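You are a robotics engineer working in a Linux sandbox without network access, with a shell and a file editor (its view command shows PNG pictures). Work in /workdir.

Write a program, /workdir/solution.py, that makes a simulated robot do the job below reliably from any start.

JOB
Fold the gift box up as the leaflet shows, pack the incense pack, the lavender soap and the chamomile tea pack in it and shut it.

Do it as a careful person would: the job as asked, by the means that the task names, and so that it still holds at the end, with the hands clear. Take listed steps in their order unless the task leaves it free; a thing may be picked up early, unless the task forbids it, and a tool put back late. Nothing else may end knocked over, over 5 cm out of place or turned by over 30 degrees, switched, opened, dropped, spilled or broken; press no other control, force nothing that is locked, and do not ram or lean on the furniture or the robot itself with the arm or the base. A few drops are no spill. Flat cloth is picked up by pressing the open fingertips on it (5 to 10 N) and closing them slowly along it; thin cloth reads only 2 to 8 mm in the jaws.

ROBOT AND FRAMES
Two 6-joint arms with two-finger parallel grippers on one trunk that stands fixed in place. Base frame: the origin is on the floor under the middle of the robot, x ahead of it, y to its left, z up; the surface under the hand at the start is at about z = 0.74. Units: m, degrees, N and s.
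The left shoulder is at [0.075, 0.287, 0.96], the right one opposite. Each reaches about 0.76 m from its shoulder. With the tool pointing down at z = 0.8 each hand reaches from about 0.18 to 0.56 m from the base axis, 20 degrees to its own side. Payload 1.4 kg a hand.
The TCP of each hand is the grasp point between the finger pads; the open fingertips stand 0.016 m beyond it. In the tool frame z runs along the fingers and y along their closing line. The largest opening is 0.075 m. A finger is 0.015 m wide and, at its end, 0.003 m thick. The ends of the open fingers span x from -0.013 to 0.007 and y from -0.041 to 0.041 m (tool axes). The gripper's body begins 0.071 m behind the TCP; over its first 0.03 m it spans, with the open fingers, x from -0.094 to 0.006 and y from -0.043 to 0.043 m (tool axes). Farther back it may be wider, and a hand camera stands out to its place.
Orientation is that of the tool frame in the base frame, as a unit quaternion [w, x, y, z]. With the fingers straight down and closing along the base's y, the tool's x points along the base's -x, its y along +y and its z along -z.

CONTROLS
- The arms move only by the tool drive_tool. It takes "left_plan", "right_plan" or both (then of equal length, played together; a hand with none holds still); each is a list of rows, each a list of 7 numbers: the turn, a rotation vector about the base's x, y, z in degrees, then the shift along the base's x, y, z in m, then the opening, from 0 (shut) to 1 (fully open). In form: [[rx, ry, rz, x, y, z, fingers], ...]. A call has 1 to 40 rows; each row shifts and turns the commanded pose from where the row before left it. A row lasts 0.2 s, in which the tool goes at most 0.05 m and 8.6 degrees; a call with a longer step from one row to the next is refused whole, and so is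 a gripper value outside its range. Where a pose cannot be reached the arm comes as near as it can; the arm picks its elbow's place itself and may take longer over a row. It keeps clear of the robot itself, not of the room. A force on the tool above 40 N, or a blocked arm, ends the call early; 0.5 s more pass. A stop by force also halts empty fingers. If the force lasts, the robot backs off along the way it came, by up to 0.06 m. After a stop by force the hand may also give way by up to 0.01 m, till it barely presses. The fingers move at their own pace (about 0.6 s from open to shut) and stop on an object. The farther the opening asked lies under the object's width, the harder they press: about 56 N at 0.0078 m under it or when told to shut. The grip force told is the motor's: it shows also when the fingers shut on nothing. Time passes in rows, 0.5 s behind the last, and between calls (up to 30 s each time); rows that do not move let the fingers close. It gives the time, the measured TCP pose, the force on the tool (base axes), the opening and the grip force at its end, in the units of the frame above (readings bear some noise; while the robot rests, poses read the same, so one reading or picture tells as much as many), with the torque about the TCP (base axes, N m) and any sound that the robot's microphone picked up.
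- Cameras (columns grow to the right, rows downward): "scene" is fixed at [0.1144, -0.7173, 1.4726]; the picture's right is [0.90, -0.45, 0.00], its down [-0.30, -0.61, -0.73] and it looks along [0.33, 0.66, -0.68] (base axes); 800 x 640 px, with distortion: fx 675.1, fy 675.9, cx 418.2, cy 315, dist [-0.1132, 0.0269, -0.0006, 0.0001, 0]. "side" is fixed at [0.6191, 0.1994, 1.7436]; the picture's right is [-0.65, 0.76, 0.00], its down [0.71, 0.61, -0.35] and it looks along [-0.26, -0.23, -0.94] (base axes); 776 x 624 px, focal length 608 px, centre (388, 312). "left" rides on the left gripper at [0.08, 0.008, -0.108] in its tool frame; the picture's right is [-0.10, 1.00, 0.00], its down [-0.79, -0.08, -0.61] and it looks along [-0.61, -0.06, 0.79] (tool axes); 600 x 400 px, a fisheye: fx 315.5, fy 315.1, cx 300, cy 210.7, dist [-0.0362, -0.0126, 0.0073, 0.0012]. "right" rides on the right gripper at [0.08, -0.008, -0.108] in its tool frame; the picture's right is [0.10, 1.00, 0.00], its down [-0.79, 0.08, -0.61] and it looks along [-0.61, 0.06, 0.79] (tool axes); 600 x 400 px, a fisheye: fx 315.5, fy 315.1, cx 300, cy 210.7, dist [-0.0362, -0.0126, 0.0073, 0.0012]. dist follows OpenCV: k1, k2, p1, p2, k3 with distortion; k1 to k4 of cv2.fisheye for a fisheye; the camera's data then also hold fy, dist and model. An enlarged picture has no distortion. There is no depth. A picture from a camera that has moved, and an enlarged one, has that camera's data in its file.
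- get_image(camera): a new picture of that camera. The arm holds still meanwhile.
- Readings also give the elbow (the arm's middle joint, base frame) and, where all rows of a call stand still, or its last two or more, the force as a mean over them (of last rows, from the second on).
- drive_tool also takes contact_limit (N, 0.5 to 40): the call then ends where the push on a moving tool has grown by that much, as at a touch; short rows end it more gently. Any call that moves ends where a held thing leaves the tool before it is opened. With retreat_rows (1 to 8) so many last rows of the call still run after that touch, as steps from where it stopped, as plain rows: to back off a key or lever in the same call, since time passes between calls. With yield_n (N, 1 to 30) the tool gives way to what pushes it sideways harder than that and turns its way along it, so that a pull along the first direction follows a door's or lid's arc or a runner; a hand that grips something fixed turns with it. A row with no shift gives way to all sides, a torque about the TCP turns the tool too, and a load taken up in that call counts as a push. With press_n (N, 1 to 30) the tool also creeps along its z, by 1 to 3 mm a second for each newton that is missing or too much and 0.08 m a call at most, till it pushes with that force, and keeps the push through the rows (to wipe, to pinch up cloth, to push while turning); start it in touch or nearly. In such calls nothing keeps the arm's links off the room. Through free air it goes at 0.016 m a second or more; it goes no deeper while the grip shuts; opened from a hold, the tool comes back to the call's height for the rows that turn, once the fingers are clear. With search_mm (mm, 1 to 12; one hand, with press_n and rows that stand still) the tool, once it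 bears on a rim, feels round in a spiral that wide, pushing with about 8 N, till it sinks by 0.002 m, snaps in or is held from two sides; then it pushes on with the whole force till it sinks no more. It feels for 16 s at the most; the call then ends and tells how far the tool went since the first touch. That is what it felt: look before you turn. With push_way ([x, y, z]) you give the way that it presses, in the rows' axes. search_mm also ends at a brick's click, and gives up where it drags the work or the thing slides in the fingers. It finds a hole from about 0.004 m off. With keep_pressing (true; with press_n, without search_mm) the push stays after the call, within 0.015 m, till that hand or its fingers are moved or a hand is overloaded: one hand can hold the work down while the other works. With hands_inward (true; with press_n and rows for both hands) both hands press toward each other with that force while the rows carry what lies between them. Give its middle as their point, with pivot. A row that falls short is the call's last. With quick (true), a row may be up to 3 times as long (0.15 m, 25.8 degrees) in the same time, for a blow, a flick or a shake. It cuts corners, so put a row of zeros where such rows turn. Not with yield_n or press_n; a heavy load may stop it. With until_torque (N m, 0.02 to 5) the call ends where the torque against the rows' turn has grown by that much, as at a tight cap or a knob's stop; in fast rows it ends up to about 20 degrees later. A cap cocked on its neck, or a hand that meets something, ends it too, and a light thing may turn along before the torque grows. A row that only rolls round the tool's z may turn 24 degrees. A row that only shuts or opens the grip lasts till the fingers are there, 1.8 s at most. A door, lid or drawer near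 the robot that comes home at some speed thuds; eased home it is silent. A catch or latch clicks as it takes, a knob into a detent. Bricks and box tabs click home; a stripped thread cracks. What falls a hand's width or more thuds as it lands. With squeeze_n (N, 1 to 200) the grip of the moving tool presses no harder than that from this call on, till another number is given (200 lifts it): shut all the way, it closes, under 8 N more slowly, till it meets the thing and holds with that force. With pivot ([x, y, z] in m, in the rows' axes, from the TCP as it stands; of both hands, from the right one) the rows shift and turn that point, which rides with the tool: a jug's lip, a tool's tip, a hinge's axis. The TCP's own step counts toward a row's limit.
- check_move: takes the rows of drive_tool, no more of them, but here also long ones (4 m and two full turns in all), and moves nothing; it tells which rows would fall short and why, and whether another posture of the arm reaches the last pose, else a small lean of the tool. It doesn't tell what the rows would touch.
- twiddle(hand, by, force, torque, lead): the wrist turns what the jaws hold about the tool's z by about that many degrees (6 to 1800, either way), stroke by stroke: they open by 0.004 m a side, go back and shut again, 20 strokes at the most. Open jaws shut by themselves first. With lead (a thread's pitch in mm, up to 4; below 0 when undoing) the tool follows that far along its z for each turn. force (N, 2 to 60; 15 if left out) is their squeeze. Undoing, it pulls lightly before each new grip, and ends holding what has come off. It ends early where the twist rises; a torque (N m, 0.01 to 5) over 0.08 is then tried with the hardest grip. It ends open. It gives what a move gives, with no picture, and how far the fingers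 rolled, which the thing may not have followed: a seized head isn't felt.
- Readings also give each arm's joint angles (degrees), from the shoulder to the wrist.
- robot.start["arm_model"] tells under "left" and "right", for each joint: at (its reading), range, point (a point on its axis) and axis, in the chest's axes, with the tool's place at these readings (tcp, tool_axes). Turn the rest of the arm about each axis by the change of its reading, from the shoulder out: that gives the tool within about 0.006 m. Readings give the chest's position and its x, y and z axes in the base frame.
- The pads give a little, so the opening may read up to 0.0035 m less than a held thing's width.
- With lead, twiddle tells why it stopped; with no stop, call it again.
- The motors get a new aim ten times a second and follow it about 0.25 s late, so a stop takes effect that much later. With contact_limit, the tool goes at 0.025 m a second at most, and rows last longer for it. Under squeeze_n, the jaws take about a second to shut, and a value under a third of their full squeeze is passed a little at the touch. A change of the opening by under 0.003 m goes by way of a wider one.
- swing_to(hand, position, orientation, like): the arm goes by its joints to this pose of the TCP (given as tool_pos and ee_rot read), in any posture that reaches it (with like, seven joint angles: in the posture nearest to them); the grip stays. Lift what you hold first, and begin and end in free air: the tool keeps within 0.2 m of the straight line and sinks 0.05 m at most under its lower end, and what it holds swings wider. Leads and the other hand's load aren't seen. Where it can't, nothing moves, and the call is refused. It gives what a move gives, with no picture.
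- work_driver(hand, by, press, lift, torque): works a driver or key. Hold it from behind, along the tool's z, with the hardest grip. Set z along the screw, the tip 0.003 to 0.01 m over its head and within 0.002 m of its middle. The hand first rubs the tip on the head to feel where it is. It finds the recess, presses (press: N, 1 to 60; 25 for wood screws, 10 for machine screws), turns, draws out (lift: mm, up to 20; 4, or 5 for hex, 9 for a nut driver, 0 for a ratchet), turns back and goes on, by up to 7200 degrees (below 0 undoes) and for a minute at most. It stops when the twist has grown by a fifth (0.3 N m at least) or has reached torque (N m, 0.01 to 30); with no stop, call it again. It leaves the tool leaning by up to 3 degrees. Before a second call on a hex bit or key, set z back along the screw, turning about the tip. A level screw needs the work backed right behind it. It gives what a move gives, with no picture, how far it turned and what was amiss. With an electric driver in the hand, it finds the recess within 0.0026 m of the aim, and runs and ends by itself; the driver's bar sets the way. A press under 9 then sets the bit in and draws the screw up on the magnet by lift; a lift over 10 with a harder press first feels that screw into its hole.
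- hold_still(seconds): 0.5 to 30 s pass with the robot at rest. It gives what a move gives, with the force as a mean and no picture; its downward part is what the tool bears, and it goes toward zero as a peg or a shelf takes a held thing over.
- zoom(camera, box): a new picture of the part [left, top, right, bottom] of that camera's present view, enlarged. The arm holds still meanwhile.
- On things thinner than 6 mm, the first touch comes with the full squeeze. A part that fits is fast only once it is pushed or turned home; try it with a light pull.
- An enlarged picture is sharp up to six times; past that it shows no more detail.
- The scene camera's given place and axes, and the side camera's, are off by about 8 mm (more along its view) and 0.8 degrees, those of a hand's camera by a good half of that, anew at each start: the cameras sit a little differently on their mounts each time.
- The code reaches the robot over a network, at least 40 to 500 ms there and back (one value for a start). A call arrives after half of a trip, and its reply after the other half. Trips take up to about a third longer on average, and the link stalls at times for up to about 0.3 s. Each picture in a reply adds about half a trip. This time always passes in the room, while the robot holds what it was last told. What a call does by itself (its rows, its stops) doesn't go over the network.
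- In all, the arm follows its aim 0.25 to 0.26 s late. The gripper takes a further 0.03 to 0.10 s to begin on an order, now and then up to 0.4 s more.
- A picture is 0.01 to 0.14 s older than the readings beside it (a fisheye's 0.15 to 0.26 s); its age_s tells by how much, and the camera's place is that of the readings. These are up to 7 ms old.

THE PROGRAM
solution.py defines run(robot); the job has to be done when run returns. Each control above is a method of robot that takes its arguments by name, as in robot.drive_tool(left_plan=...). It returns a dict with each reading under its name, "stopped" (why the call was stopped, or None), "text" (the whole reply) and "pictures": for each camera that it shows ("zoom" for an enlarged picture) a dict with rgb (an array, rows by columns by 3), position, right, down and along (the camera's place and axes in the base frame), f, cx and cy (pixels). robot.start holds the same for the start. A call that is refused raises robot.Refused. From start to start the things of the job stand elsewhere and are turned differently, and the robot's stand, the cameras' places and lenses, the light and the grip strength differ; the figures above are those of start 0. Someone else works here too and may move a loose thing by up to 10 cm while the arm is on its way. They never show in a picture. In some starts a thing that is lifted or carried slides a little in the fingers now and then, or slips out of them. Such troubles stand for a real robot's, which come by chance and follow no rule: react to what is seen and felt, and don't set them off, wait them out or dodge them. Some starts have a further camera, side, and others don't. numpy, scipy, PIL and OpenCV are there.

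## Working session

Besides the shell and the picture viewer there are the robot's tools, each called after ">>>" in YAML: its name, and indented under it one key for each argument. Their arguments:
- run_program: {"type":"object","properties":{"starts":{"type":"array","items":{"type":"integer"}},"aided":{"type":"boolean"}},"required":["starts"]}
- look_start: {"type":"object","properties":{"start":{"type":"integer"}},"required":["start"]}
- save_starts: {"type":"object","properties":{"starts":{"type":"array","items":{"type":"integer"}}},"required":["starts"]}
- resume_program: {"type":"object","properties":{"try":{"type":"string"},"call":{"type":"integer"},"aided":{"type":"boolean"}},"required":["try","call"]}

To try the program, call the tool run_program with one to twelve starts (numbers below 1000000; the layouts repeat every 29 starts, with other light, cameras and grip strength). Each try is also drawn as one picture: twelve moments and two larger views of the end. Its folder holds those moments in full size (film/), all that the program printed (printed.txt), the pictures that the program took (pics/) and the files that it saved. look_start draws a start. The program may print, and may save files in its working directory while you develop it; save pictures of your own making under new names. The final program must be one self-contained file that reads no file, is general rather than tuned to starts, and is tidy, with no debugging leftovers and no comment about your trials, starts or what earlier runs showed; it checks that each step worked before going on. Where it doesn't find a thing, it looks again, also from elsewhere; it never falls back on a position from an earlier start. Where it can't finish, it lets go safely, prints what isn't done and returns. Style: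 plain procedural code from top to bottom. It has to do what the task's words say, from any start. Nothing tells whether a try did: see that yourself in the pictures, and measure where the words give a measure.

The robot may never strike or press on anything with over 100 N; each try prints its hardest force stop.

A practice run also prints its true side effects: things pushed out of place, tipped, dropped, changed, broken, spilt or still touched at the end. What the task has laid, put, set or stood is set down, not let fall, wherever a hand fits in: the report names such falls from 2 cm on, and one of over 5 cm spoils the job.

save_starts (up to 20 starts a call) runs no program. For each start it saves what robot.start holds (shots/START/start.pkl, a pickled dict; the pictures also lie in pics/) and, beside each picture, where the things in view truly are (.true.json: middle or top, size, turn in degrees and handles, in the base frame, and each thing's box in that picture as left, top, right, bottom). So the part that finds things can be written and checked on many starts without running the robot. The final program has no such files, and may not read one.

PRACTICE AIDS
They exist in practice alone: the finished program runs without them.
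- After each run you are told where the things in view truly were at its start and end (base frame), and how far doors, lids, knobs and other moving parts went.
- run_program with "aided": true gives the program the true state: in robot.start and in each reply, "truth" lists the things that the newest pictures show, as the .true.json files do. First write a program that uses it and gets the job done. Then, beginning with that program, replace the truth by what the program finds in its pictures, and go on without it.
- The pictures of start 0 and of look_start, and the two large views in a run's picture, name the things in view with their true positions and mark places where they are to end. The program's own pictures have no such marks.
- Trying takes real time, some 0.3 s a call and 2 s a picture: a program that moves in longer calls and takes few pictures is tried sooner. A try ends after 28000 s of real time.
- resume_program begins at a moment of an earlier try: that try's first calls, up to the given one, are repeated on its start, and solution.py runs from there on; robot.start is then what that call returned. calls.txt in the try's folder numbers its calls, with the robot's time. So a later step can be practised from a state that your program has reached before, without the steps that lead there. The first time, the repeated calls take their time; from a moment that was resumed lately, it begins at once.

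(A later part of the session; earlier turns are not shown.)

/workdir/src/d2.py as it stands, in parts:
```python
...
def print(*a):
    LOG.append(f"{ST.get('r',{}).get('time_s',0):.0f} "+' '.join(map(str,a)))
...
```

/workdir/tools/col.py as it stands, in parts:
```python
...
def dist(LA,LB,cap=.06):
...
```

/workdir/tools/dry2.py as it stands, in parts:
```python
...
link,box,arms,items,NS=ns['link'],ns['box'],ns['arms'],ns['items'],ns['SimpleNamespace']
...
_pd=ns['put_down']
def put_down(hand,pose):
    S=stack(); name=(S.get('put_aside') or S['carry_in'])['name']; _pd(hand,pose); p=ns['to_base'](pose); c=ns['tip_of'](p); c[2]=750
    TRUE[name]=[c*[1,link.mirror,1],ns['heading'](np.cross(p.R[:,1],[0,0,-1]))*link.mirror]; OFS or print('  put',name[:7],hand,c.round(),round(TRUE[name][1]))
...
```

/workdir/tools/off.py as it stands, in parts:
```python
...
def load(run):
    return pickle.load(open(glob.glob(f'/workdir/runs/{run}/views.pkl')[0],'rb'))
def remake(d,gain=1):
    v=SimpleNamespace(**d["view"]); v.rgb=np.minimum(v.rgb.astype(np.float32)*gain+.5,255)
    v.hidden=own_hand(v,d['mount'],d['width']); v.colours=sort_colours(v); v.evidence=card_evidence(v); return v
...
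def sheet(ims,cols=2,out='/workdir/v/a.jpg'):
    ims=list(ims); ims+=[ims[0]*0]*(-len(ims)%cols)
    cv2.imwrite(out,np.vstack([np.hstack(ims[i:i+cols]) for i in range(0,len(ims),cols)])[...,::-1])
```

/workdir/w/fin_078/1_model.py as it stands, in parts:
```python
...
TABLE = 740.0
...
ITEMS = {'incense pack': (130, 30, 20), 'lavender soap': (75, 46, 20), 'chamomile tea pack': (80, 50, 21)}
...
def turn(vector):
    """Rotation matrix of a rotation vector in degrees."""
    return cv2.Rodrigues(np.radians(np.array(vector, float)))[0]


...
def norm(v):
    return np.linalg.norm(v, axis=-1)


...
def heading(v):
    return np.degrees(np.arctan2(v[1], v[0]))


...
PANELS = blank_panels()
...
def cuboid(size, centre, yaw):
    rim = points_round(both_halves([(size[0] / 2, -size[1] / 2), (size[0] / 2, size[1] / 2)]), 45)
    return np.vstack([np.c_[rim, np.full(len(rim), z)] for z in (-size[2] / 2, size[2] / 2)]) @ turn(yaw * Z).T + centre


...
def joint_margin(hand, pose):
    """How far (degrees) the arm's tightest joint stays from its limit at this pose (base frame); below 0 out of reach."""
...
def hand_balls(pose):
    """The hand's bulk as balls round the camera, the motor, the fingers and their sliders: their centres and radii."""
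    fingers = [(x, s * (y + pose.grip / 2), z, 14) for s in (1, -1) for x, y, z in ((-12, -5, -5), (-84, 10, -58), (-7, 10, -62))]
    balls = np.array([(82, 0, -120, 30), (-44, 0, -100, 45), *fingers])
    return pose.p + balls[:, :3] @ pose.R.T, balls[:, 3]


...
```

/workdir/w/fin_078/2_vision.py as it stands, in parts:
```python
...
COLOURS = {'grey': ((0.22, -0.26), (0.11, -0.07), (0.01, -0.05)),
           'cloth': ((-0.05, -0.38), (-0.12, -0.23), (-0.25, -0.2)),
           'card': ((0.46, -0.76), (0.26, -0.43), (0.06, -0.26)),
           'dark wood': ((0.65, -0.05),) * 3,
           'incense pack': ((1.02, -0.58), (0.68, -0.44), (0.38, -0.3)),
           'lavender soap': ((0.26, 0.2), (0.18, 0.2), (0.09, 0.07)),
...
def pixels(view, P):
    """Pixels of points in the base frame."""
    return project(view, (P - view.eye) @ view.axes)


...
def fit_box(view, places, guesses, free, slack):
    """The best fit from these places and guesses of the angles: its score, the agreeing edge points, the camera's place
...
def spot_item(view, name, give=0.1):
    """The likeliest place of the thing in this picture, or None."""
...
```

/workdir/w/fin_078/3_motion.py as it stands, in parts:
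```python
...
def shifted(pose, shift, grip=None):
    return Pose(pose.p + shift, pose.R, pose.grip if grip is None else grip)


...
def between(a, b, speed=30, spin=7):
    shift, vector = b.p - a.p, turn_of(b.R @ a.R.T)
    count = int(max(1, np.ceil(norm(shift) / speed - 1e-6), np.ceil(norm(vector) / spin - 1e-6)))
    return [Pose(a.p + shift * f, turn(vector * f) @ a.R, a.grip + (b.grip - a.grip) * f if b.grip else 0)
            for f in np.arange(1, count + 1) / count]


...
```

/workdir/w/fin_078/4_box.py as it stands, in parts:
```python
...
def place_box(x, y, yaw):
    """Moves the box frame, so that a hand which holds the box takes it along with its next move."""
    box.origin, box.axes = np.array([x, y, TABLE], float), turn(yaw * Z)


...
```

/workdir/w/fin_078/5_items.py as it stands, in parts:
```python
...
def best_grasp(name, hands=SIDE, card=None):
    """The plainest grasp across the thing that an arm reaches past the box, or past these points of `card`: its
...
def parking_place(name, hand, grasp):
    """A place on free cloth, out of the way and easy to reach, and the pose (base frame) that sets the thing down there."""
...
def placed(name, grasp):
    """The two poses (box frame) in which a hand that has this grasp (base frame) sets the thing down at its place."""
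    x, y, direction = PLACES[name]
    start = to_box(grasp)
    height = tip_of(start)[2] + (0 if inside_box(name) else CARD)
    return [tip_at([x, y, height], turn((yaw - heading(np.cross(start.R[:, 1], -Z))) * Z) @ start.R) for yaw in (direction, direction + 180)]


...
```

```bash
cd /workdir; cat tools/dr.sh; cat tools/col.py | head -90; for s in 20 21 22 23 24 25 26 27 28; do (python3 tools/dry2.py $s skip > /tmp/dr_$s.txt 2>&1 &) ; done; sleep 100; for s in 20 21 22 23 24 25 26 27 28; do cut -c1-200 /tmp/dr_$s.txt; done
```

```text
#!/bin/bash
# tools/dr.sh "args" starts...
cd /workdir; A="$1"; shift
for s in "$@"; do echo $s; done | xargs -P2 -I{} sh -c "python3 tools/dry2.py {} $A > w/dry_{}.txt 2>&1"; for s in "$@"; do grep -v "table -[0-9] \|table [0-9] \|  put \|The gift\|calls" w/dry_$s.txt | cut -c1-200; done
import numpy as np,sys
sys.path.insert(0,'/workdir/tools')
from geo import *
class Part:
    def __init__(s,P,name,step=.012):
        H=ConvexHull(P); eq=np.unique(H.equations.round(5),axis=0); s.eq=eq; s.name=name; s.V=P[H.vertices]
        E=set()
        for i,t in enumerate(H.simplices):
            for k in range(3):
                if np.abs(H.equations[i]-H.equations[H.neighbors[i,k]]).max()>1e-4: E.add(tuple(sorted((t[(k+1)%3],t[(k+2)%3]))))
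        pts=[s.V]
        for a,b in E:
            n=int(np.linalg.norm(P[a]-P[b])/step)
            if n: pts.append(P[a]+np.arange(1,n+1)[:,None]/(n+1)*(P[b]-P[a]))
        s.P=np.vstack(pts); s.c=s.V.mean(0); s.r=np.linalg.norm(s.V-s.c,axis=1).max()
LN=['','up','fore','wr','roll','hand','f+','f-']
PARTS=[[Part(P,f'{LN[i]}{j}') for j,P in enumerate(L)] for i,L in enumerate(LINK+[finger(1,0),finger(-1,0)])]
def placed(h,q,w,first=1):
    F=frames(h,q); p,R=F[-1]; F=F+[(p+R[:,1]*w/2,R),(p-R[:,1]*w/2,R)]
    return [(a,p,R) for (p,R),L in list(zip(F,PARTS))[first:] for a in L]
def pd(A,B):
    def one(A,B):
        a,p,R=A;b,q,S=B
        P=(a.P@R.T+p-q)@S
        return (P@b.eq[:,:3].T+b.eq[:,3]).max(1).min()
    return min(one(A,B),one(B,A))
def dist(LA,LB,cap=.06):
    best=(cap,'','')
    ca=np.array([p+R@a.c for a,p,R in LA]);cb=np.array([p+R@a.c for a,p,R in LB])
    lb=np.linalg.norm(ca[:,None]-cb[None],axis=2)-np.array([a.r for a,_,_ in LA])[:,None]-np.array([a.r for a,_,_ in LB])[None]
    for k in np.argsort(lb.ravel()):
        a,b=divmod(k,len(LB))
        if lb[a,b]>best[0]: break
        d=pd(LA[a],LB[b])
        if d<best[0]: best=(d,LA[a][0].name,LB[b][0].name)
    return best
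PLATE=[(Part(box([-150,155],[-400,400],[740,875]),'plate',.03),np.zeros(3),np.eye(3))]
start 20
  put lavende left [580. 310. 750.] -179
  put chamomi left [460. 370. 750.] -170
  way ince right [ 591. -374.] tilt 15 None 1.1
  put incense right [ 580. -370.  750.] 172
  way ince right [ 576. -369.] tilt 15 (26, '46 46 47 47 47 47 48 48 85 86 85 81 80', 38, 180) 0.6
  74 /2 pack/carry_in/ask  box 14 ('item', 'rear-', 'right', 0)
Traceback (most recent call last):
  File "/workdir/tools/dry2.py", line 120, in <module>
    f=Fake(); print('start',s); ns['run'](f); print('  calls',f.n,'rows',f.rows)
                                ~~~~~~~~~^^^
  File "<string>", line 1747, in run
  File "/workdir/tools/dry2.py", line 111, in carry_out
    step(*a)
    ~~~~^^^^
  File "<string>", line 1692, in pack
  File "<string>", line 1665, in carry_in
TypeError: put_down() got an unexpected keyword argument 'leeway'
start 21
  put lavende right [ 610. -310.  750.] 179
  put chamomi left [520. 310. 750.] -179
  way ince right [ 487. -445.] tilt 15 (27, '46 47 47 47 47 48 48 48 78 85 85 82 72 80', 11, 180) 1.4
  57 /2 pack/carry_in/ask  box 14 ('item', 'rear-', 'right', 0)
Traceback (most recent call last):
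  File "/workdir/tools/dry2.py", line 120, in <module>
    f=Fake(); print('start',s); ns['run'](f); print('  calls',f.n,'rows',f.rows)
                                ~~~~~~~~~^^^
  File "<string>", line 1747, in run
  File "/workdir/tools/dry2.py", line 111, in carry_out
    step(*a)
    ~~~~^^^^
  File "<string>", line 1692, in pack
  File "<string>", line 1665, in carry_in
TypeError: put_down() got an unexpected keyword argument 'leeway'
start 22
  put incense right [ 580. -550.  750.] 154
  put lavende left [520. 310. 750.] -179
  put chamomi left [340. 370. 750.] -166
  way ince right [ 574. -547.] tilt 25 (34, '47 47 47 47 47 47 47 48 48 48 48 48 85 85 85 74 80', 16, -180) 1.2
  75 /2 pack/carry_in/ask  box 14 ('item', 'rear+', 'right', 0)
Traceback (most recent call last):
  File "/workdir/tools/dry2.py", line 120, in <module>
    f=Fake(); print('start',s); ns['run'](f); print('  calls',f.n,'rows',f.rows)
                                ~~~~~~~~~^^^
  File "<string>", line 1747, in run
  File "/workdir/tools/dry2.py", line 111, in carry_out
    step(*a)
    ~~~~^^^^
  File "<string>", line 1692, in pack
  File "<string>", line 1665, in carry_in
TypeError: put_down() got an unexpected keyword argument 'leeway'
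start 23
  put incense right [ 490. -430.  750.] 163
  put chamomi left [340. 370. 750.] -166
  way ince right [ 486. -429.] tilt 15 (26, '46 47 47 47 47 48 48 48 85 85 85 74 80', 12, -180) 1.3
  57 /2 pack/carry_in/ask  box 14 ('item', 'rear-', 'right', 0)
Traceback (most recent call last):
  File "/workdir/tools/dry2.py", line 120, in <module>
    f=Fake(); print('start',s); ns['run'](f); print('  calls',f.n,'rows',f.rows)
                                ~~~~~~~~~^^^
  File "<string>", line 1747, in run
  File "/workdir/tools/dry2.py", line 111, in carry_out
    step(*a)
    ~~~~^^^^
  File "<string>", line 1692, in pack
  File "<string>", line 1665, in carry_in
TypeError: put_down() got an unexpected keyword argument 'leeway'
start 24
  put chamomi left [340. 370. 750.] -166
  way ince right [ 576. -363.] tilt 15 (25, '46 46 47 47 47 47 48 71 85 85 82 79 80', 41, 180) 1.4
  53 /2 pack/carry_in/ask  box 14 ('item', 'rear-', 'right', 0)
Traceback (most recent call last):
  File "/workdir/tools/dry2.py", line 120, in <module>
    f=Fake(); print('start',s); ns['run'](f); print('  calls',f.n,'rows',f.rows)
                                ~~~~~~~~~^^^
  File "<string>", line 1747, in run
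  File "/workdir/tools/dry2.py", line 111, in carry_out
    step(*a)
    ~~~~^^^^
  File "<string>", line 1692, in pack
  File "<string>", line 1665, in carry_in
TypeError: put_down() got an unexpected keyword argument 'leeway'
start 25
  1 /11 find_blank/survey/ask  joints (2, 'left', 0, [36, 9, 86, 86, 90, 28])
  put incense right [ 370. -430.  750.] 157
  put lavende left [520. 310. 750.] -179
  put chamomi left [340. 370. 750.] -166
  way ince right [ 366. -428.] tilt 15 (25, '46 47 47 47 47 48 48 73 85 85 82 79 80', -4, 180) 1.2
  68 /2 pack/carry_in/ask  box 14 ('item', 'rear-', 'right', 0)
Traceback (most recent call last):
  File "/workdir/tools/dry2.py", line 120, in <module>
    f=Fake(); print('start',s); ns['run'](f); print('  calls',f.n,'rows',f.rows)
                                ~~~~~~~~~^^^
  File "<string>", line 1747, in run
  File "/workdir/tools/dry2.py", line 111, in carry_out
    step(*a)
    ~~~~^^^^
  File "<string>", line 1692, in pack
  File "<string>", line 1665, in carry_in
TypeError: put_down() got an unexpected keyword argument 'leeway'
start 26
  put incense right [ 550. -460.  750.] 162
  put lavende left [520. 310. 750.] -179
  put chamomi right [ 610. -310.  750.] 179
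  way ince right [ 546. -459.] tilt 15 (29, '46 46 47 47 47 47 48 48 48 76 85 85 82 75 80', 28, -180) 0.7
  75 /2 pack/carry_in/ask  box 14 ('item', 'rear-', 'right', 0)
Traceback (most recent call last):
  File "/workdir/tools/dry2.py", line 120, in <module>
    f=Fake(); print('start',s); ns['run'](f); print('  calls',f.n,'rows',f.rows)
                                ~~~~~~~~~^^^
  File "<string>", line 1747, in run
  File "/workdir/tools/dry2.py", line 111, in carry_out
    step(*a)
    ~~~~^^^^
  File "<string>", line 1692, in pack
  File "<string>", line 1665, in carry_in
TypeError: put_down() got an unexpected keyword argument 'leeway'
start 27
  put incense right [ 490. -430.  750.] 163
  put chamomi left [400. 370. 750.] -168
  way ince right [ 486. -429.] tilt 15 (26, '46 47 47 47 47 48 48 48 85 85 85 74 80', 12, -180) 1.4
  57 /2 pack/carry_in/ask  box 14 ('item', 'rear-', 'right', 0)
Traceback (most recent call last):
  File "/workdir/tools/dry2.py", line 120, in <module>
    f=Fake(); print('start',s); ns['run'](f); print('  calls',f.n,'rows',f.rows)
                                ~~~~~~~~~^^^
  File "<string>", line 1747, in run
  File "/workdir/tools/dry2.py", line 111, in carry_out
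    step(*a)
    ~~~~^^^^
  File "<string>", line 1692, in pack
  File "<string>", line 1665, in carry_in
TypeError: put_down() got an unexpected keyword argument 'leeway'
start 28
  put incense right [ 610. -340.  750.] 176
  put lavende left [490. 340. 750.] -175
  put chamomi left [340. 370. 750.] -166
  way ince right [ 603. -340.] tilt 25 (26, '47 47 47 47 47 47 47 48 84 85 85 82 80', 45, -180) 0.9
  68 /2 pack/carry_in/ask  box 14 ('item', 'rear+', 'right', 0)
Traceback (most recent call last):
  File "/workdir/tools/dry2.py", line 120, in <module>
    f=Fake(); print('start',s); ns['run'](f); print('  calls',f.n,'rows',f.rows)
                                ~~~~~~~~~^^^
  File "<string>", line 1747, in run
  File "/workdir/tools/dry2.py", line 111, in carry_out
    step(*a)
    ~~~~^^^^
  File "<string>", line 1692, in pack
  File "<string>", line 1665, in carry_in
TypeError: put_down() got an unexpected keyword argument 'leeway'
```

```bash
cd /workdir; sed -i 's/^def put_down(hand,pose):/def put_down(hand,pose,**k):/; s/_pd(hand,pose); p=ns/_pd(hand,pose,**k); p=ns/' tools/dry2.py
cat > /tmp/o2.py <<'EOF'
exec(open('/workdir/tools/off.py').read()); exec(''.join(l for f in ('3_motion','4_box','5_items') for l in open(f'/workdir/fin/{f}.py') if not l.rstrip().endswith('#D')))
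sys.path.insert(0,'/workdir/tools'); import col
link.views=[]; place_box(381,-168,3); box.angles=dict.fromkeys(PANELS,0)
for c,y in (((227,137),138),((218,161),-43),((256,116),162)):
    items['lavender soap']=SimpleNamespace(centre=np.array([*c,750.]),yaw=y)
    cost,hand,g=best_grasp('lavender soap'); print(c,cost,hand,g.p,g.R[:,2],heading(g.R[:,0]))
    link.views=[SimpleNamespace(colours={k:np.ones((2,2),np.float32) for k in COLOURS},hidden=np.zeros((2,2)))]; pixels=lambda v,P:np.zeros((len(P),2))
    ce,pose=parking_place('lavender soap',hand,g); print(ce)
    path=between(shifted(g,45*Z,46),shifted(pose,45*Z,46),20,6)
    for i,p in enumerate(path[:16]):
        cs,rs=hand_balls(p); q,m=col.aik(hand,p.p/1000,p.R); A=col.placed(hand,q,.046,2)
        print(i+4,p.p,round((cs[:,0]-rs).min()),cs[0],round(joint_margin(hand,p)),q.round(),[round(x*1000) if isinstance(x,float) else x for x in col.dist(A,col.PLATE,.2)])
EOF
python3 /tmp/o2.py; grep -n "reach" runs/079_start21/log.txt | head -2; tail -3 runs/079_start21/calls.txt; ls runs/079_start21/film; grep -h ">>" runs/07[0-8]*/log.txt | grep -v heard | sed -E 's/^[0-9]+ //; s/[0-9.]+/N/g' | sort | uniq -c | sort -rn | head
```

```text
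(227, 137) 3.00348120673791 right [237.1 131.6 761.6] [-0.6  0.3 -0.7] -41.99999999999999
[ 610. -310.  750.]
4 [249.6 116.3 806.6] 209 [361.3  27.  832.2] 31 [ 54.  53.  73.  57.  44. -84.] [46, 'f+2', 'plate']
5 [262.1 101.1 806.6] 221 [365.5   2.2 832.2] 36 [ 52.  49.  80.  52.  44. -80.] [58, 'f+2', 'plate']
6 [274.5  85.8 806.6] 234 [368.9 -21.8 832.2] 41 [ 49.  46.  85.  46.  44. -77.] [71, 'f+3', 'plate']
7 [287.   70.5 806.6] 246 [371.5 -44.9 832.2] 42 [ 47.  43.  91.  41.  44. -73.] [79, 'f+3', 'plate']
8 [299.5  55.3 806.6] 259 [373.5 -67.1 832.2] 43 [ 44.  41.  95.  37.  45. -70.] [87, 'f+3', 'plate']
9 [311.9  40.  806.6] 272 [374.9 -88.4 832.2] 43 [ 41.  38.  99.  33.  45. -67.] [94, 'f+3', 'plate']
10 [324.4  24.7 806.6] 285 [ 375.9 -108.8  832.2] 43 [ 39.  37. 103.  29.  45. -63.] [103, 'f+3', 'plate']
11 [336.8   9.5 806.6] 299 [ 376.4 -128.   832.2] 44 [ 36.  35. 106.  25.  46. -60.] [120, 'f+3', 'plate']
12 [349.3  -5.8 806.6] 312 [ 376.7 -146.2  832.2] 45 [ 33.  33. 108.  22.  47. -57.] [133, 'f+3', 'plate']
13 [361.8 -21.1 806.6] 324 [ 376.7 -163.4  832.2] 45 [ 31.  32. 111.  19.  47. -54.] [133, 'f+1', 'plate']
14 [374.2 -36.3 806.6] 333 [ 376.6 -179.4  832.2] 46 [ 28.  31. 113.  15.  48. -51.] [129, 'f+1', 'plate']
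15 [386.7 -51.6 806.6] 342 [ 376.5 -194.3  832.2] 47 [ 25.  30. 114.  13.  49. -48.] [133, 'f+1', 'plate']
16 [399.2 -66.9 806.6] 346 [ 376.4 -208.1  832.2] 48 [ 23.  30. 116.  10.  50. -45.] [132, 'f+1', 'plate']
17 [411.6 -82.1 806.6] 347 [ 376.6 -220.9  832.2] 49 [ 20.  29. 117.   7.  51. -42.] [131, 'f+1', 'plate']
18 [424.1 -97.4 806.6] 347 [ 377.  -232.5  832.2] 50 [ 18.  29. 118.   5.  52. -39.] [129, 'f+1', 'plate']
19 [ 436.6 -112.7  806.6] 348 [ 377.8 -243.1  832.2] 52 [ 16.  29. 118.   3.  54. -36.] [134, 'f+1', 'plate']
(218, 161) 3.0122041317676636 right [228.  155.4 761.6] [-0.6  0.3 -0.7] -43.0
[ 610. -310.  750.]
4 [240.4 139.9 806.6] 200 [350.9  48.9 832.2] 32 [ 57.  55.  69.  56.  44. -79.] [38, 'f+2', 'plate']
5 [252.7 124.3 806.6] 212 [355.1  24.4 832.2] 37 [ 55.  51.  76.  50.  44. -76.] [49, 'f+2', 'plate']
6 [265.1 108.8 806.6] 224 [358.7   0.6 832.2] 41 [ 52.  47.  83.  44.  44. -72.] [62, 'f+2', 'plate']
7 [277.4  93.2 806.6] 237 [361.6 -22.5 832.2] 43 [ 50.  44.  88.  39.  45. -69.] [72, 'f+3', 'plate']
8 [289.8  77.7 806.6] 249 [363.9 -44.7 832.2] 43 [ 47.  42.  93.  35.  45. -66.] [79, 'f+3', 'plate']
9 [302.2  62.1 806.6] 262 [365.6 -66.1 832.2] 44 [ 44.  39.  98.  30.  46. -62.] [89, 'f+3', 'plate']
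10 [314.5  46.6 806.6] 275 [367.  -86.6 832.2] 44 [ 42.  37. 101.  27.  46. -59.] [100, 'f+3', 'plate']
11 [326.9  31.  806.6] 289 [ 367.9 -106.1  832.2] 45 [ 39.  36. 105.  23.  47. -57.] [109, 'f+3', 'plate']
12 [339.2  15.5 806.6] 302 [ 368.5 -124.6  832.2] 45 [ 37.  34. 108.  20.  47. -54.] [125, 'f+3', 'plate']
13 [351.6  -0.1 806.6] 315 [ 369.  -142.1  832.2] 46 [ 34.  33. 110.  16.  48. -51.] [128, 'f+1', 'plate']
14 [363.9 -15.7 806.6] 324 [ 369.3 -158.6  832.2] 47 [ 31.  32. 112.  14.  49. -48.] [125, 'f+1', 'plate']
15 [376.3 -31.2 806.6] 333 [ 369.6 -174.1  832.2] 48 [ 29.  31. 114.  11.  50. -45.] [122, 'f+1', 'plate']
16 [388.6 -46.8 806.6] 340 [ 369.9 -188.6  832.2] 49 [ 26.  30. 116.   8.  51. -43.] [125, 'f+1', 'plate']
17 [401.  -62.3 806.6] 340 [ 370.3 -202.1  832.2] 50 [ 24.  29. 117.   6.  52. -40.] [128, 'f+1', 'plate']
18 [413.3 -77.9 806.6] 341 [ 371.  -214.5  832.2] 51 [ 21.  29. 118.   4.  53. -37.] [132, 'f+1', 'plate']
19 [425.7 -93.4 806.6] 342 [ 372.  -226.   832.2] 52 [ 19.  29. 119.   2.  54. -35.] [135, 'f+1', 'plate']
(256, 116) 5.1166866781847435 right [262.4 113.9 759. ] [-0.4  0.1 -0.9] -18.000000000000014
[ 610. -310.  750.]
4 [274.6  98.8 804. ] 200 [389.   48.3 878.1] 19 [ 58.  50.  73.  61.  65. -99.] [34, 'f+2', 'plate']
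5 [286.8  83.6 804. ] 212 [395.4  21.8 878.1] 23 [ 56.  48.  77.  57.  65. -95.] [38, 'f+2', 'plate']
6 [298.9  68.5 804. ] 224 [400.8  -4.  878.1] 26 [ 53.  45.  81.  54.  65. -92.] [45, 'f+2', 'plate']
7 [311.1  53.4 804. ] 237 [405.1 -29.1 878.1] 30 [ 51.  43.  85.  51.  65. -88.] [55, 'f+2', 'plate']
8 [323.3  38.2 804. ] 250 [408.4 -53.4 878.1] 34 [ 48.  42.  88.  48.  65. -84.] [64, 'hand1', 'plate']
9 [335.5  23.1 804. ] 264 [410.8 -76.7 878.1] 37 [ 45.  40.  91.  45.  65. -81.] [71, 'hand1', 'plate']
10 [347.6   8.  804. ] 279 [412.5 -98.9 878.1] 41 [ 43.  39.  93.  43.  66. -77.] [87, 'hand1', 'plate']
11 [359.8  -7.2 804. ] 294 [ 413.5 -120.1  878.1] 44 [ 40.  38.  95.  40.  66. -74.] [106, 'hand1', 'plate']
12 [372.  -22.3 804. ] 310 [ 413.9 -140.1  878.1] 48 [ 38.  37.  97.  38.  66. -70.] [119, 'hand1', 'plate']
13 [384.1 -37.4 804. ] 326 [ 413.9 -158.9  878.1] 51 [ 35.  36.  98.  36.  67. -67.] [139, 'hand1', 'plate']
14 [396.3 -52.6 804. ] 342 [ 413.6 -176.4  878.1] 53 [ 33.  35.  99.  34.  67. -63.] [166, 'hand1', 'plate']
15 [408.5 -67.7 804. ] 360 [ 413.1 -192.7  878.1] 53 [ 30.  35. 100.  33.  68. -60.] [166, 'f+1', 'plate']
16 [420.7 -82.8 804. ] 372 [ 412.6 -207.6  878.1] 53 [ 28.  35. 100.  31.  69. -56.] [159, 'f+1', 'plate']
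17 [432.8 -98.  804. ] 382 [ 412.2 -221.3  878.1] 53 [ 25.  35. 100.  30.  70. -53.] [155, 'f+1', 'plate']
18 [ 445.  -113.1  804. ] 382 [ 411.9 -233.7  878.1] 53 [ 23.  35. 100.  29.  71. -49.] [154, 'f+1', 'plate']
19 [ 457.2 -128.3  804. ] 382 [ 412.  -244.8  878.1] 52 [ 20.  36.  99.  28.  72. -46.] [154, 'f+1', 'plate']
91 118.0 s drive_tool
92 118.8 s drive_tool
93 119.6 s drive_tool
00_0s.png
01_11s.png
02_21s.png
03_34s.png
04_47s.png
05_60s.png
06_66s.png
07_82s.png
08_94s.png
09_105s.png
10_112s.png
11_120s.png
     34 >> right(row N: joint N at its end (N is at the shoulder); short by N m and N degrees)
     20 >> left (row N: the arm would meet the robot's body; short by N m and N degrees)
      8 >> left (row N: the arm would meet the other arm; short by N m and N degrees)
      6 >> left (row N: joint N at its end (N is at the shoulder); short by N m and N degrees)
      1 >> right(row N: the arm can't take that pose from this posture; short by N m and N degrees)
      1 >> left (row N: the arm can't take that pose from this posture; short by N m and N degrees)
```

```bash
cd /workdir; python3 - <<'EOF'
from PIL import Image
import glob
fs=sorted(glob.glob('runs/079_start21/film/*'))
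print(fs)
a=Image.open([f for f in fs if 'scene' in f or True][11]).convert('RGB'); print(a.size); a.save('v/a.jpg',quality=90)
EOF
```

```text
['runs/079_start21/film/00_0s.png', 'runs/079_start21/film/01_11s.png', 'runs/079_start21/film/02_21s.png', 'runs/079_start21/film/03_34s.png', 'runs/079_start21/film/04_47s.png', 'runs/079_start21/film/05_60s.png', 'runs/079_start21/film/06_66s.png', 'runs/079_start21/film/07_82s.png', 'runs/079_start21/film/08_94s.png', 'runs/079_start21/film/09_105s.png', 'runs/079_start21/film/10_112s.png', 'runs/079_start21/film/11_120s.png']
(640, 400)
```

View /workdir/v/a.jpg

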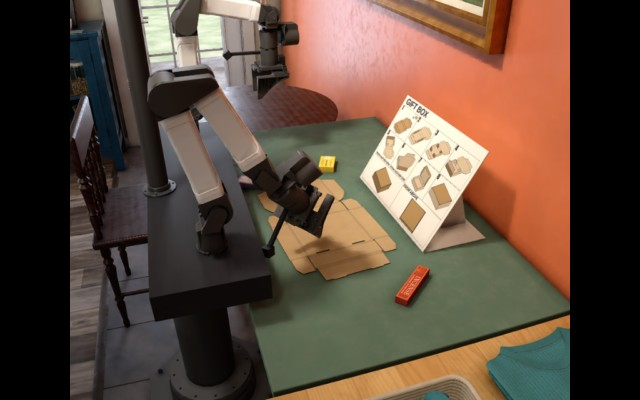

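```bash
cd /workdir; ls runs/078_start21/pics | grep png | head -48 | tr '\n' ' '; cat > /tmp/o3.py <<'EOF'
exec(open('/workdir/tools/off.py').read())
from PIL import Image
L=load('079_start21'); ims=[]
for i in (18,19):
    v=remake(L[i]); it=spot_item(v,'lavender soap',1.5); im=np.clip(v.rgb*1.5,0,255).astype(np.uint8).copy(); print(it, L[i]['read'][0])
    for c,y,colr in ((it.centre,it.yaw,(0,255,255)),(np.array([218,161,750.]),-43,(255,0,0))):
        cv2.polylines(im,[cv2.convexHull(pixels(v,cuboid(ITEMS['lavender soap'],c,y)).astype(np.int32))],True,colr,1)
    ims.append(im)
fs=[f for f in sorted(glob.glob('/workdir/runs/078_start21/pics/*_right.png')) if 63<int(f.split('/')[-1][:3])<150]
print([f[-13:] for f in fs])
for f in fs:
    c=json.load(open(f[:-3]+'json'))
    if c['position'][1]>-0.05 and c['position'][2]<0.95 and len(ims)<6:
        print(f[-13:],c['position']); ims.append(np.clip(np.array(Image.open(f).convert('RGB'))*1.5,0,255).astype(np.uint8))
sheet(ims,3)
EOF
python3 /tmp/o3.py; grep -l "meet the robot's body" runs/07*/log.txt
```

```text
000_left.png 000_right.png 000_scene.png 000_side.png 003_left.png 006_right.png 009_left.png 012_right.png 017_left.png 020_left.png 024_left.png 027_left.png 030_left.png 035_right.png 038_right.png 042_right.png 045_right.png 048_right.png 053_left.png 055_right.png 059_left.png 061_right.png 066_right.png 076_left.png 079_right.png 082_left.png 085_right.png 090_right.png 095_right.png 104_left.png 106_right.png 110_left.png 112_right.png 117_right.png 123_left.png 131_left.png 143_left.png 145_right.png 149_left.png 151_right.png 156_right.png 160_left.png 164_left.png 177_left.png 182_left.png 185_left.png 198_left.png 203_left.png namespace(centre=array([229.9, 132.6, 751.9]), yaw=np.float64(138.90782734831777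), quality=np.float64(0.2251026255786901)) [226.9 147.9 861.3]
namespace(centre=array([226.1, 138.1, 750.6]), yaw=np.float64(137.94651923487365), quality=np.float64(0.28620124057033297)) [235.5 126.1 802.8]
['066_right.png', '079_right.png', '085_right.png', '090_right.png', '095_right.png', '106_right.png', '112_right.png', '117_right.png', '145_right.png']
066_right.png [0.3401, 0.0759, 0.873]
095_right.png [0.3401, 0.0736, 0.8707]
runs/071_start46/log.txt
runs/074_start94/log.txt
runs/079_start21/log.txt
```

View /workdir/v/a.jpg

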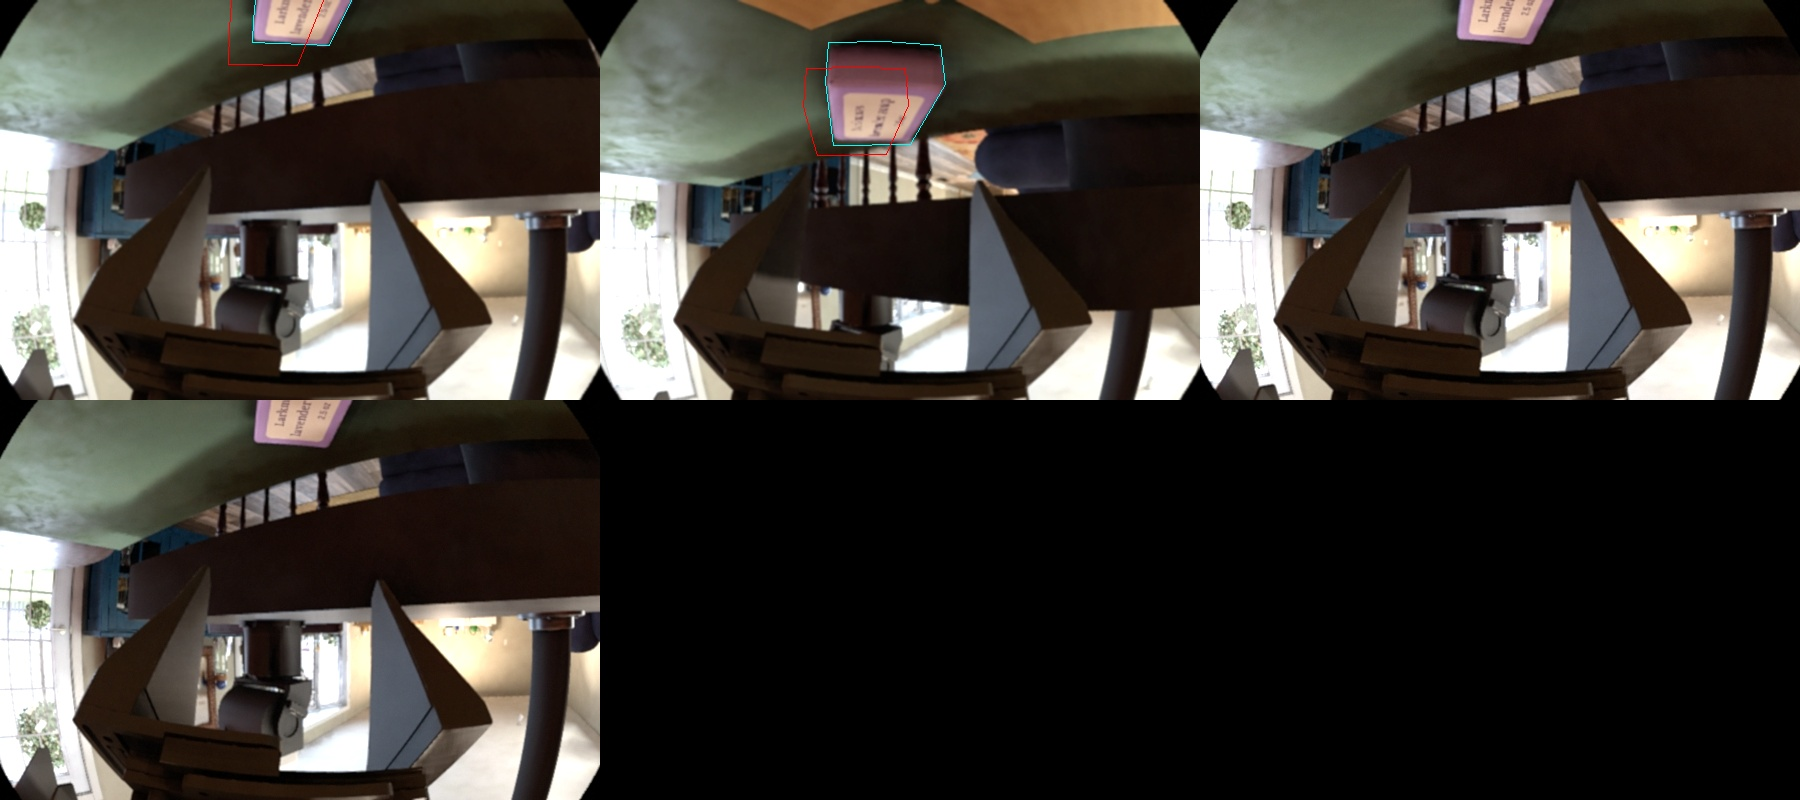

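```bash
cd /workdir; nproc; grep -B6 -A2 "meet the robot's body" runs/071_start46/log.txt | cut -c1-170 | head -24;  grep -B6 -A2 "meet the robot's body" runs/074_start94/log.txt | cut -c1-170 | head -24
cat > tools/capture.py <<'EOF'
# capture range of logged looks: python3 tools/capture.py RUN..  (perturbs the arm's error about the tool)
exec(open('/workdir/tools/off.py').read())
import collections
exec(open('/workdir/w/wide.py').read())
rng=np.random.default_rng(1)
def kind(d): return d['h'][0]+' '+','.join(sorted(d['free'] or {}))+' '+str(d['slack'])+' '+str(round(d['angles'].get('side-',0)/25)*25)
res=collections.defaultdict(list)
for run in sys.argv[2:]:
    for i,d in enumerate(load(run)):
        if 'fit' not in d or tuple(d['slack'])==(20,6) or not re.search(sys.argv[1],kind(d)): continue
        v=remake(d); f=d['fit']; G=[d['angles']]+[{**d['angles'],**g} for g in d['guesses']]
        B=v.axes@f['axes'].T; o=v.eye-B@f['eye']; B0=turn(heading(B[:,0])*Z); piv=v.tool*[1,1,0]+TABLE*Z
        for k in range(int(os.environ.get('N',3))):
            a=rng.uniform(0,6.3); T=turn(rng.uniform(-8,8)*Z)
            place=(piv+T@(o*[1,1,0]+TABLE*Z-piv)+30*np.array([np.cos(a),np.sin(a),0]),T@B0) if k else (d['origin'],d['axes'])
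            t=time.time(); g=fit_box(v,[place],G,d['free'] or {},d['slack']); t1=time.time(); w=wider(v,g,place,G,d['free'] or {},d['slack'])
            res[kind(d)].append((k>0,g.count,norm(g.eye-f['eye']),w.count,norm(w.eye-f['eye']),f['count'],t1-t,time.time()-t1))
for k,r in sorted(res.items()):
    r=np.array(r); p=r[r[:,0]>0]; u=r[r[:,0]==0]
    print(f'{k:42} n={len(u):3} changed {(u[:,4]>3).sum()} | perturbed {len(p)}: ok {(p[:,2]<6).sum()} wrong-accepted {((p[:,2]>=6)&(p[:,1]>=20)).sum()} -> ok {(p[:,4]<6).sum()} wrong-accepted {((p[:,4]>=6)&(p[:,3]>=20)).sum()}  t {r[:,6].mean():.1f} {u[:,7].mean():.1f} {p[:,7].mean():.1f}',[(int(a[3]),int(a[5]),int(a[4])) for a in p if a[4]>=6][:6])
EOF
cat > w/wide.py <<'EOF'
def wider(view,fit,place,G,free,slack):
    if fit.count>=70: return fit
    around=[(place[0]+place[1]@[x,y,0],place[1]) for x,y in product((-20,0,20),repeat=2) if x or y]
    other=fit_box(view,around,G[:1]+[fit.angles][:len(G)>1],free,slack)
    return other if other.count>1.2*fit.count+10 else fit
EOF
export OMP_NUM_THREADS=1 OPENBLAS_NUM_THREADS=1; time (python3 tools/capture.py . 079_start28 076_start146 > /tmp/c1.txt & python3 tools/capture.py . 076_start151 > /tmp/c2.txt; wait); cat /tmp/c1.txt /tmp/c2.txt
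```

```text
2
381 down r w42.3 tip -118,-154,1 e -1,0,3 F -2,-1,7 | 
385 look#41 r n70 b0.01 d 0,0,0 t 0,0,0 est 378,-94,0 true 378,-94,0
391 down r w42.3 tip -114,-140,1 e -1,0,2 F -1,-1,6 | 
391 height 0.0
393 jaws r w33.1 tip -116,-140,1 e -2,0,2 F -2,0,6 | 
400 look#42 l n91 b0.02 d 23,31,-4 t 1,1,0 side+84(90) side-46(51) est 378,-94,0 true 371,-91,2
400 >> left (row 2: the arm would meet the robot's body; short by 0.004 m and 0.0 degrees)
403 >> left (row 1: the arm would meet the robot's body; short by 0.021 m and 4.0 degrees)
404 >> left (row 1: the arm would meet the robot's body; short by 0.02 m and 4.0 degrees)
405 >> left (row 1: the arm would meet the robot's body; short by 0.021 m and 4.0 degrees)
406 !! the arm cannot follow its path
406 == fold the near side up 1
407 jaws r w48.6 tip -111,-142,34 e -3,-2,19 F 2,-1,7 | side-28 ear--2 front-3
407 >> left (row 1: the arm would meet the robot's body; short by 0.011 m and 0.0 degrees)
415 >> right(row 2: joint 4 at its end (1 is at the shoulder); short by 0.005 m and 0.0 degrees)
416 >> right(row 1: joint 4 at its end (1 is at the shoulder); short by 0.024 m and 0.0 degrees)
--
511 drag [9.6 7.2] 0 [('l', '-93,303,0', 47, '-3,0,-9')]
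518   s0 l w0.0 tip -92,303,-3 e 1,0,0 F 0,0,3 | 
519   s1 l w0.0 tip -84,311,-4 e -14,1,-1 F -3,0,3 | 
521   s2 -69,311,0 l w0.0 tip -67,313,-4 e -9,3,0 F -3,1,3 | 
528 look#54 l n107 b0.01 d 9,9,0 t 0,0,0 est 371,-100,-1 true 384,-89,1
536 look#55 l n73 b0.02 d 5,17,-2 t 2,1,-1 side+84(90) side-45(28) est 361,-109,-1 true 384,-89,1
541 >> left (row 8: the arm would meet the robot's body; short by 0.009 m and 0.0 degrees)
281 jaws r w41.2 tip 114,-143,19 e -1,1,-1 F 0,-1,0 | ear+-4
286 look#37 l n33 b0.02 d 0,3,0 t 0,0,-2 lag -8,0,7 side+68(63) est 362,-79,15 true 352,-84,16
289 FORCED slip side+ 6 7
298 !! the panel side+ slid out of the fingers
298 == fold the far side up 1
299 jaws l w32.6 tip 86,34,31 e 13,-7,26 F 1,1,5 | side+118 ear+-1
304 >> left (row 3: the arm would meet the robot's body; short by 0.012 m and 1.0 degrees)
305 >> left (row 1: the arm would meet the robot's body; short by 0.02 m and 0.0 degrees)
306 >> left (row 1: the arm would meet the robot's body; short by 0.02 m and 0.0 degrees)
307 >> left (row 1: the arm would meet the robot's body; short by 0.02 m and 0.0 degrees)
329 find_box [785, 788] est 350,-98,14 true 352,-99,16
335 look#42 r n150 b0.00 d -3,4,1 t 0,0,-1 lag 2,2,1 est 350,-98,14 true 352,-99,16
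l  (6, 3) 100                              n=  4 changed 1 | perturbed 8: ok 4 wrong-accepted 4 -> ok 4 wrong-accepted 4  t 0.2 0.2 0.2 [(87, 93, 8), (59, 67, 16), (58, 67, 14), (84, 92, 6)]
l  (8, 3) 0                                n=  6 changed 0 | perturbed 12: ok 12 wrong-accepted 0 -> ok 12 wrong-accepted 0  t 0.2 0.0 0.0 []
l back,flap,lid (10, 3) 100                n=  1 changed 0 | perturbed 2: ok 0 wrong-accepted 2 -> ok 0 wrong-accepted 2  t 0.5 2.3 2.2 [(47, 45, 12), (38, 45, 11)]
l back,lid (12, 4) 100                     n=  2 changed 0 | perturbed 4: ok 1 wrong-accepted 3 -> ok 1 wrong-accepted 3  t 0.4 0.0 0.0 [(177, 181, 6), (176, 181, 9), (209, 214, 6)]
l back,lid (15, 5) 100                     n=  1 changed 0 | perturbed 2: ok 2 wrong-accepted 0 -> ok 2 wrong-accepted 0  t 0.8 0.0 0.0 []
l back,lid,wing+ (10, 3) 100               n=  1 changed 1 | perturbed 2: ok 1 wrong-accepted 1 -> ok 1 wrong-accepted 1  t 0.5 0.0 0.0 [(83, 83, 21)]
l back,lid,wing- (10, 3) 100               n=  1 changed 0 | perturbed 2: ok 1 wrong-accepted 1 -> ok 1 wrong-accepted 1  t 0.5 0.0 0.0 [(83, 92, 8)]
l ear-,rear-,side- (12, 4) 0               n=  1 changed 0 | perturbed 2: ok 2 wrong-accepted 0 -> ok 2 wrong-accepted 0  t 0.7 0.0 0.0 []
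l rear+,side+,side- (8, 3) 75              n=  1 changed 0 | perturbed 2: ok 2 wrong-accepted 0 -> ok 2 wrong-accepted 0  t 0.2 0.0 0.0 []
l side+ (6, 3) 0                           n=  2 changed 0 | perturbed 4: ok 0 wrong-accepted 4 -> ok 0 wrong-accepted 4  t 0.2 0.5 0.9 [(50, 64, 21), (48, 64, 37), (67, 69, 6), (67, 69, 26)]
l side+,side- (10, 4) 0                    n=  2 changed 0 | perturbed 4: ok 0 wrong-accepted 4 -> ok 0 wrong-accepted 4  t 0.2 0.0 0.0 [(99, 100, 26), (91, 100, 15), (99, 110, 24), (102, 110, 27)]
l side+,side- (10, 4) 50                   n=  2 changed 0 | perturbed 4: ok 0 wrong-accepted 4 -> ok 0 wrong-accepted 4  t 0.2 0.5 0.7 [(68, 63, 10), (69, 63, 14), (70, 70, 17), (60, 70, 20)]
l side+,side- (12, 4) 0                    n=  2 changed 0 | perturbed 4: ok 2 wrong-accepted 2 -> ok 2 wrong-accepted 2  t 0.2 0.0 0.0 [(74, 86, 24), (82, 86, 20)]
l side+,side- (12, 4) 75                   n=  2 changed 1 | perturbed 4: ok 2 wrong-accepted 2 -> ok 2 wrong-accepted 2  t 0.2 0.5 0.6 [(53, 53, 23), (61, 53, 11)]
l side- (6, 3) 75                          n=  2 changed 0 | perturbed 4: ok 0 wrong-accepted 4 -> ok 0 wrong-accepted 4  t 0.2 0.9 1.0 [(33, 43, 32), (30, 43, 28), (50, 46, 25), (51, 46, 13)]
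r  (12, 4) 0                               n=  5 changed 0 | perturbed 10: ok 10 wrong-accepted 0 -> ok 10 wrong-accepted 0  t 0.1 0.0 0.0 []
r  (15, 4) 0                               n=  4 changed 0 | perturbed 8: ok 8 wrong-accepted 0 -> ok 8 wrong-accepted 0  t 0.1 0.0 0.0 []
r  (4, 2) 0                                n= 10 changed 0 | perturbed 20: ok 3 wrong-accepted 8 -> ok 20 wrong-accepted 0  t 0.1 0.2 0.8 []
r  (4, 2) 75                               n=  1 changed 0 | perturbed 2: ok 0 wrong-accepted 2 -> ok 1 wrong-accepted 1  t 0.2 0.0 0.4 [(73, 161, 29)]
r  (6, 3) 100                              n=  2 changed 0 | perturbed 4: ok 3 wrong-accepted 1 -> ok 3 wrong-accepted 1  t 0.2 0.0 0.0 [(81, 116, 19)]
r  (8, 3) 0                                n=  6 changed 0 | perturbed 12: ok 12 wrong-accepted 0 -> ok 12 wrong-accepted 0  t 0.2 0.0 0.0 []
r back (8, 3) 100                          n=  1 changed 0 | perturbed 2: ok 2 wrong-accepted 0 -> ok 2 wrong-accepted 0  t 0.4 0.0 0.0 []
r ear+,side+,side- (8, 3) 75               n=  1 changed 0 | perturbed 2: ok 2 wrong-accepted 0 -> ok 2 wrong-accepted 0  t 0.2 0.0 0.0 []
r ear-,side+,side- (8, 3) 75               n=  1 changed 0 | perturbed 2: ok 0 wrong-accepted 2 -> ok 0 wrong-accepted 2  t 0.2 1.2 1.2 [(59, 61, 10), (59, 61, 10)]
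r front,top (12, 4) 75                     n=  2 changed 0 | perturbed 4: ok 4 wrong-accepted 0 -> ok 4 wrong-accepted 0  t 0.2 0.0 0.0 []
r rear-,side+,side- (8, 3) 75              n=  1 changed 0 | perturbed 2: ok 2 wrong-accepted 0 -> ok 2 wrong-accepted 0  t 0.2 0.0 0.0 []
r side+,side- (8, 3) 75                    n=  1 changed 0 | perturbed 2: ok 0 wrong-accepted 2 -> ok 0 wrong-accepted 2  t 0.2 1.1 1.3 [(53, 59, 23), (64, 59, 12)]
l  (6, 3) 100                              n=  4 changed 0 | perturbed 8: ok 5 wrong-accepted 3 -> ok 5 wrong-accepted 3  t 0.2 0.2 0.2 [(89, 110, 15), (61, 64, 9), (73, 91, 11)]
l  (8, 3) 0                                n=  3 changed 0 | perturbed 6: ok 6 wrong-accepted 0 -> ok 6 wrong-accepted 0  t 0.1 0.0 0.1 []
l back,flap,lid (10, 3) 100                n=  1 changed 0 | perturbed 2: ok 0 wrong-accepted 2 -> ok 0 wrong-accepted 2  t 0.4 2.0 2.1 [(48, 49, 19), (49, 49, 19)]
l back,lid (12, 4) 100                     n=  2 changed 0 | perturbed 4: ok 4 wrong-accepted 0 -> ok 4 wrong-accepted 0  t 0.4 0.0 0.0 []
l back,lid (15, 5) 100                     n=  1 changed 0 | perturbed 2: ok 2 wrong-accepted 0 -> ok 2 wrong-accepted 0  t 0.8 0.0 0.0 []
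l back,lid,wing+ (10, 3) 100               n=  1 changed 0 | perturbed 2: ok 2 wrong-accepted 0 -> ok 2 wrong-accepted 0  t 0.5 0.0 0.0 []
l back,lid,wing- (10, 3) 100               n=  1 changed 1 | perturbed 2: ok 0 wrong-accepted 2 -> ok 0 wrong-accepted 2  t 0.5 0.0 0.0 [(89, 90, 11), (89, 90, 8)]
l rear+,side+,side- (8, 3) 75              n=  1 changed 0 | perturbed 2: ok 2 wrong-accepted 0 -> ok 2 wrong-accepted 0  t 0.2 0.0 0.0 []
l side+ (6, 3) 0                           n=  1 changed 0 | perturbed 2: ok 0 wrong-accepted 2 -> ok 0 wrong-accepted 2  t 0.2 0.0 1.0 [(62, 68, 8), (61, 68, 18)]
l side+,side- (10, 4) 0                    n=  1 changed 0 | perturbed 2: ok 0 wrong-accepted 2 -> ok 0 wrong-accepted 2  t 0.2 0.0 0.0 [(106, 110, 13), (99, 110, 18)]
l side+,side- (10, 4) 50                   n=  1 changed 0 | perturbed 2: ok 0 wrong-accepted 2 -> ok 0 wrong-accepted 2  t 0.2 0.0 0.5 [(63, 69, 9), (73, 69, 25)]
l side+,side- (12, 4) 0                    n=  1 changed 0 | perturbed 2: ok 1 wrong-accepted 1 -> ok 1 wrong-accepted 1  t 0.2 0.0 0.0 [(93, 110, 14)]
l side+,side- (12, 4) 75                   n=  1 changed 0 | perturbed 2: ok 2 wrong-accepted 0 -> ok 2 wrong-accepted 0  t 0.2 0.0 0.0 []
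l side- (6, 3) 75                          n=  1 changed 0 | perturbed 2: ok 0 wrong-accepted 2 -> ok 0 wrong-accepted 2  t 0.2 1.0 1.0 [(49, 54, 31), (54, 54, 8)]
r  (12, 4) 0                               n=  2 changed 0 | perturbed 4: ok 4 wrong-accepted 0 -> ok 4 wrong-accepted 0  t 0.2 0.0 0.0 []
r  (15, 4) 0                               n=  1 changed 0 | perturbed 2: ok 2 wrong-accepted 0 -> ok 2 wrong-accepted 0  t 0.1 0.0 0.0 []
r  (4, 2) 0                                n=  7 changed 0 | perturbed 14: ok 1 wrong-accepted 5 -> ok 14 wrong-accepted 0  t 0.2 0.3 0.7 []
r  (4, 2) 75                               n=  1 changed 0 | perturbed 2: ok 0 wrong-accepted 2 -> ok 0 wrong-accepted 2  t 0.2 0.0 0.0 [(98, 136, 23), (96, 136, 23)]
r  (6, 3) 100                              n=  2 changed 0 | perturbed 4: ok 0 wrong-accepted 4 -> ok 3 wrong-accepted 1  t 0.2 0.0 0.8 [(64, 75, 22)]
r  (8, 3) 0                                n=  3 changed 0 | perturbed 6: ok 6 wrong-accepted 0 -> ok 6 wrong-accepted 0  t 0.1 0.0 0.0 []
r  (8, 3) 100                              n=  1 changed 0 | perturbed 2: ok 2 wrong-accepted 0 -> ok 2 wrong-accepted 0  t 0.1 0.8 0.8 []
r back (8, 3) 100                          n=  1 changed 1 | perturbed 2: ok 2 wrong-accepted 0 -> ok 2 wrong-accepted 0  t 0.4 0.0 0.0 []
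r ear+,side+,side- (8, 3) 75               n=  1 changed 0 | perturbed 2: ok 2 wrong-accepted 0 -> ok 2 wrong-accepted 0  t 0.2 0.0 0.0 []
r ear-,side+,side- (8, 3) 75               n=  1 changed 0 | perturbed 2: ok 2 wrong-accepted 0 -> ok 2 wrong-accepted 0  t 0.2 1.1 0.5 []
r front,top (12, 4) 75                     n=  2 changed 0 | perturbed 4: ok 4 wrong-accepted 0 -> ok 4 wrong-accepted 0  t 0.2 0.0 0.0 []
r rear-,side+,side- (8, 3) 75              n=  1 changed 0 | perturbed 2: ok 1 wrong-accepted 1 -> ok 2 wrong-accepted 0  t 0.2 0.0 0.5 []
r side+,side- (8, 3) 75                    n=  1 changed 0 | perturbed 2: ok 1 wrong-accepted 1 -> ok 1 wrong-accepted 1  t 0.2 1.0 1.0 [(44, 60, 24)]
real	1m38.345s
user	2m45.450s
sys	0m0.660s
```

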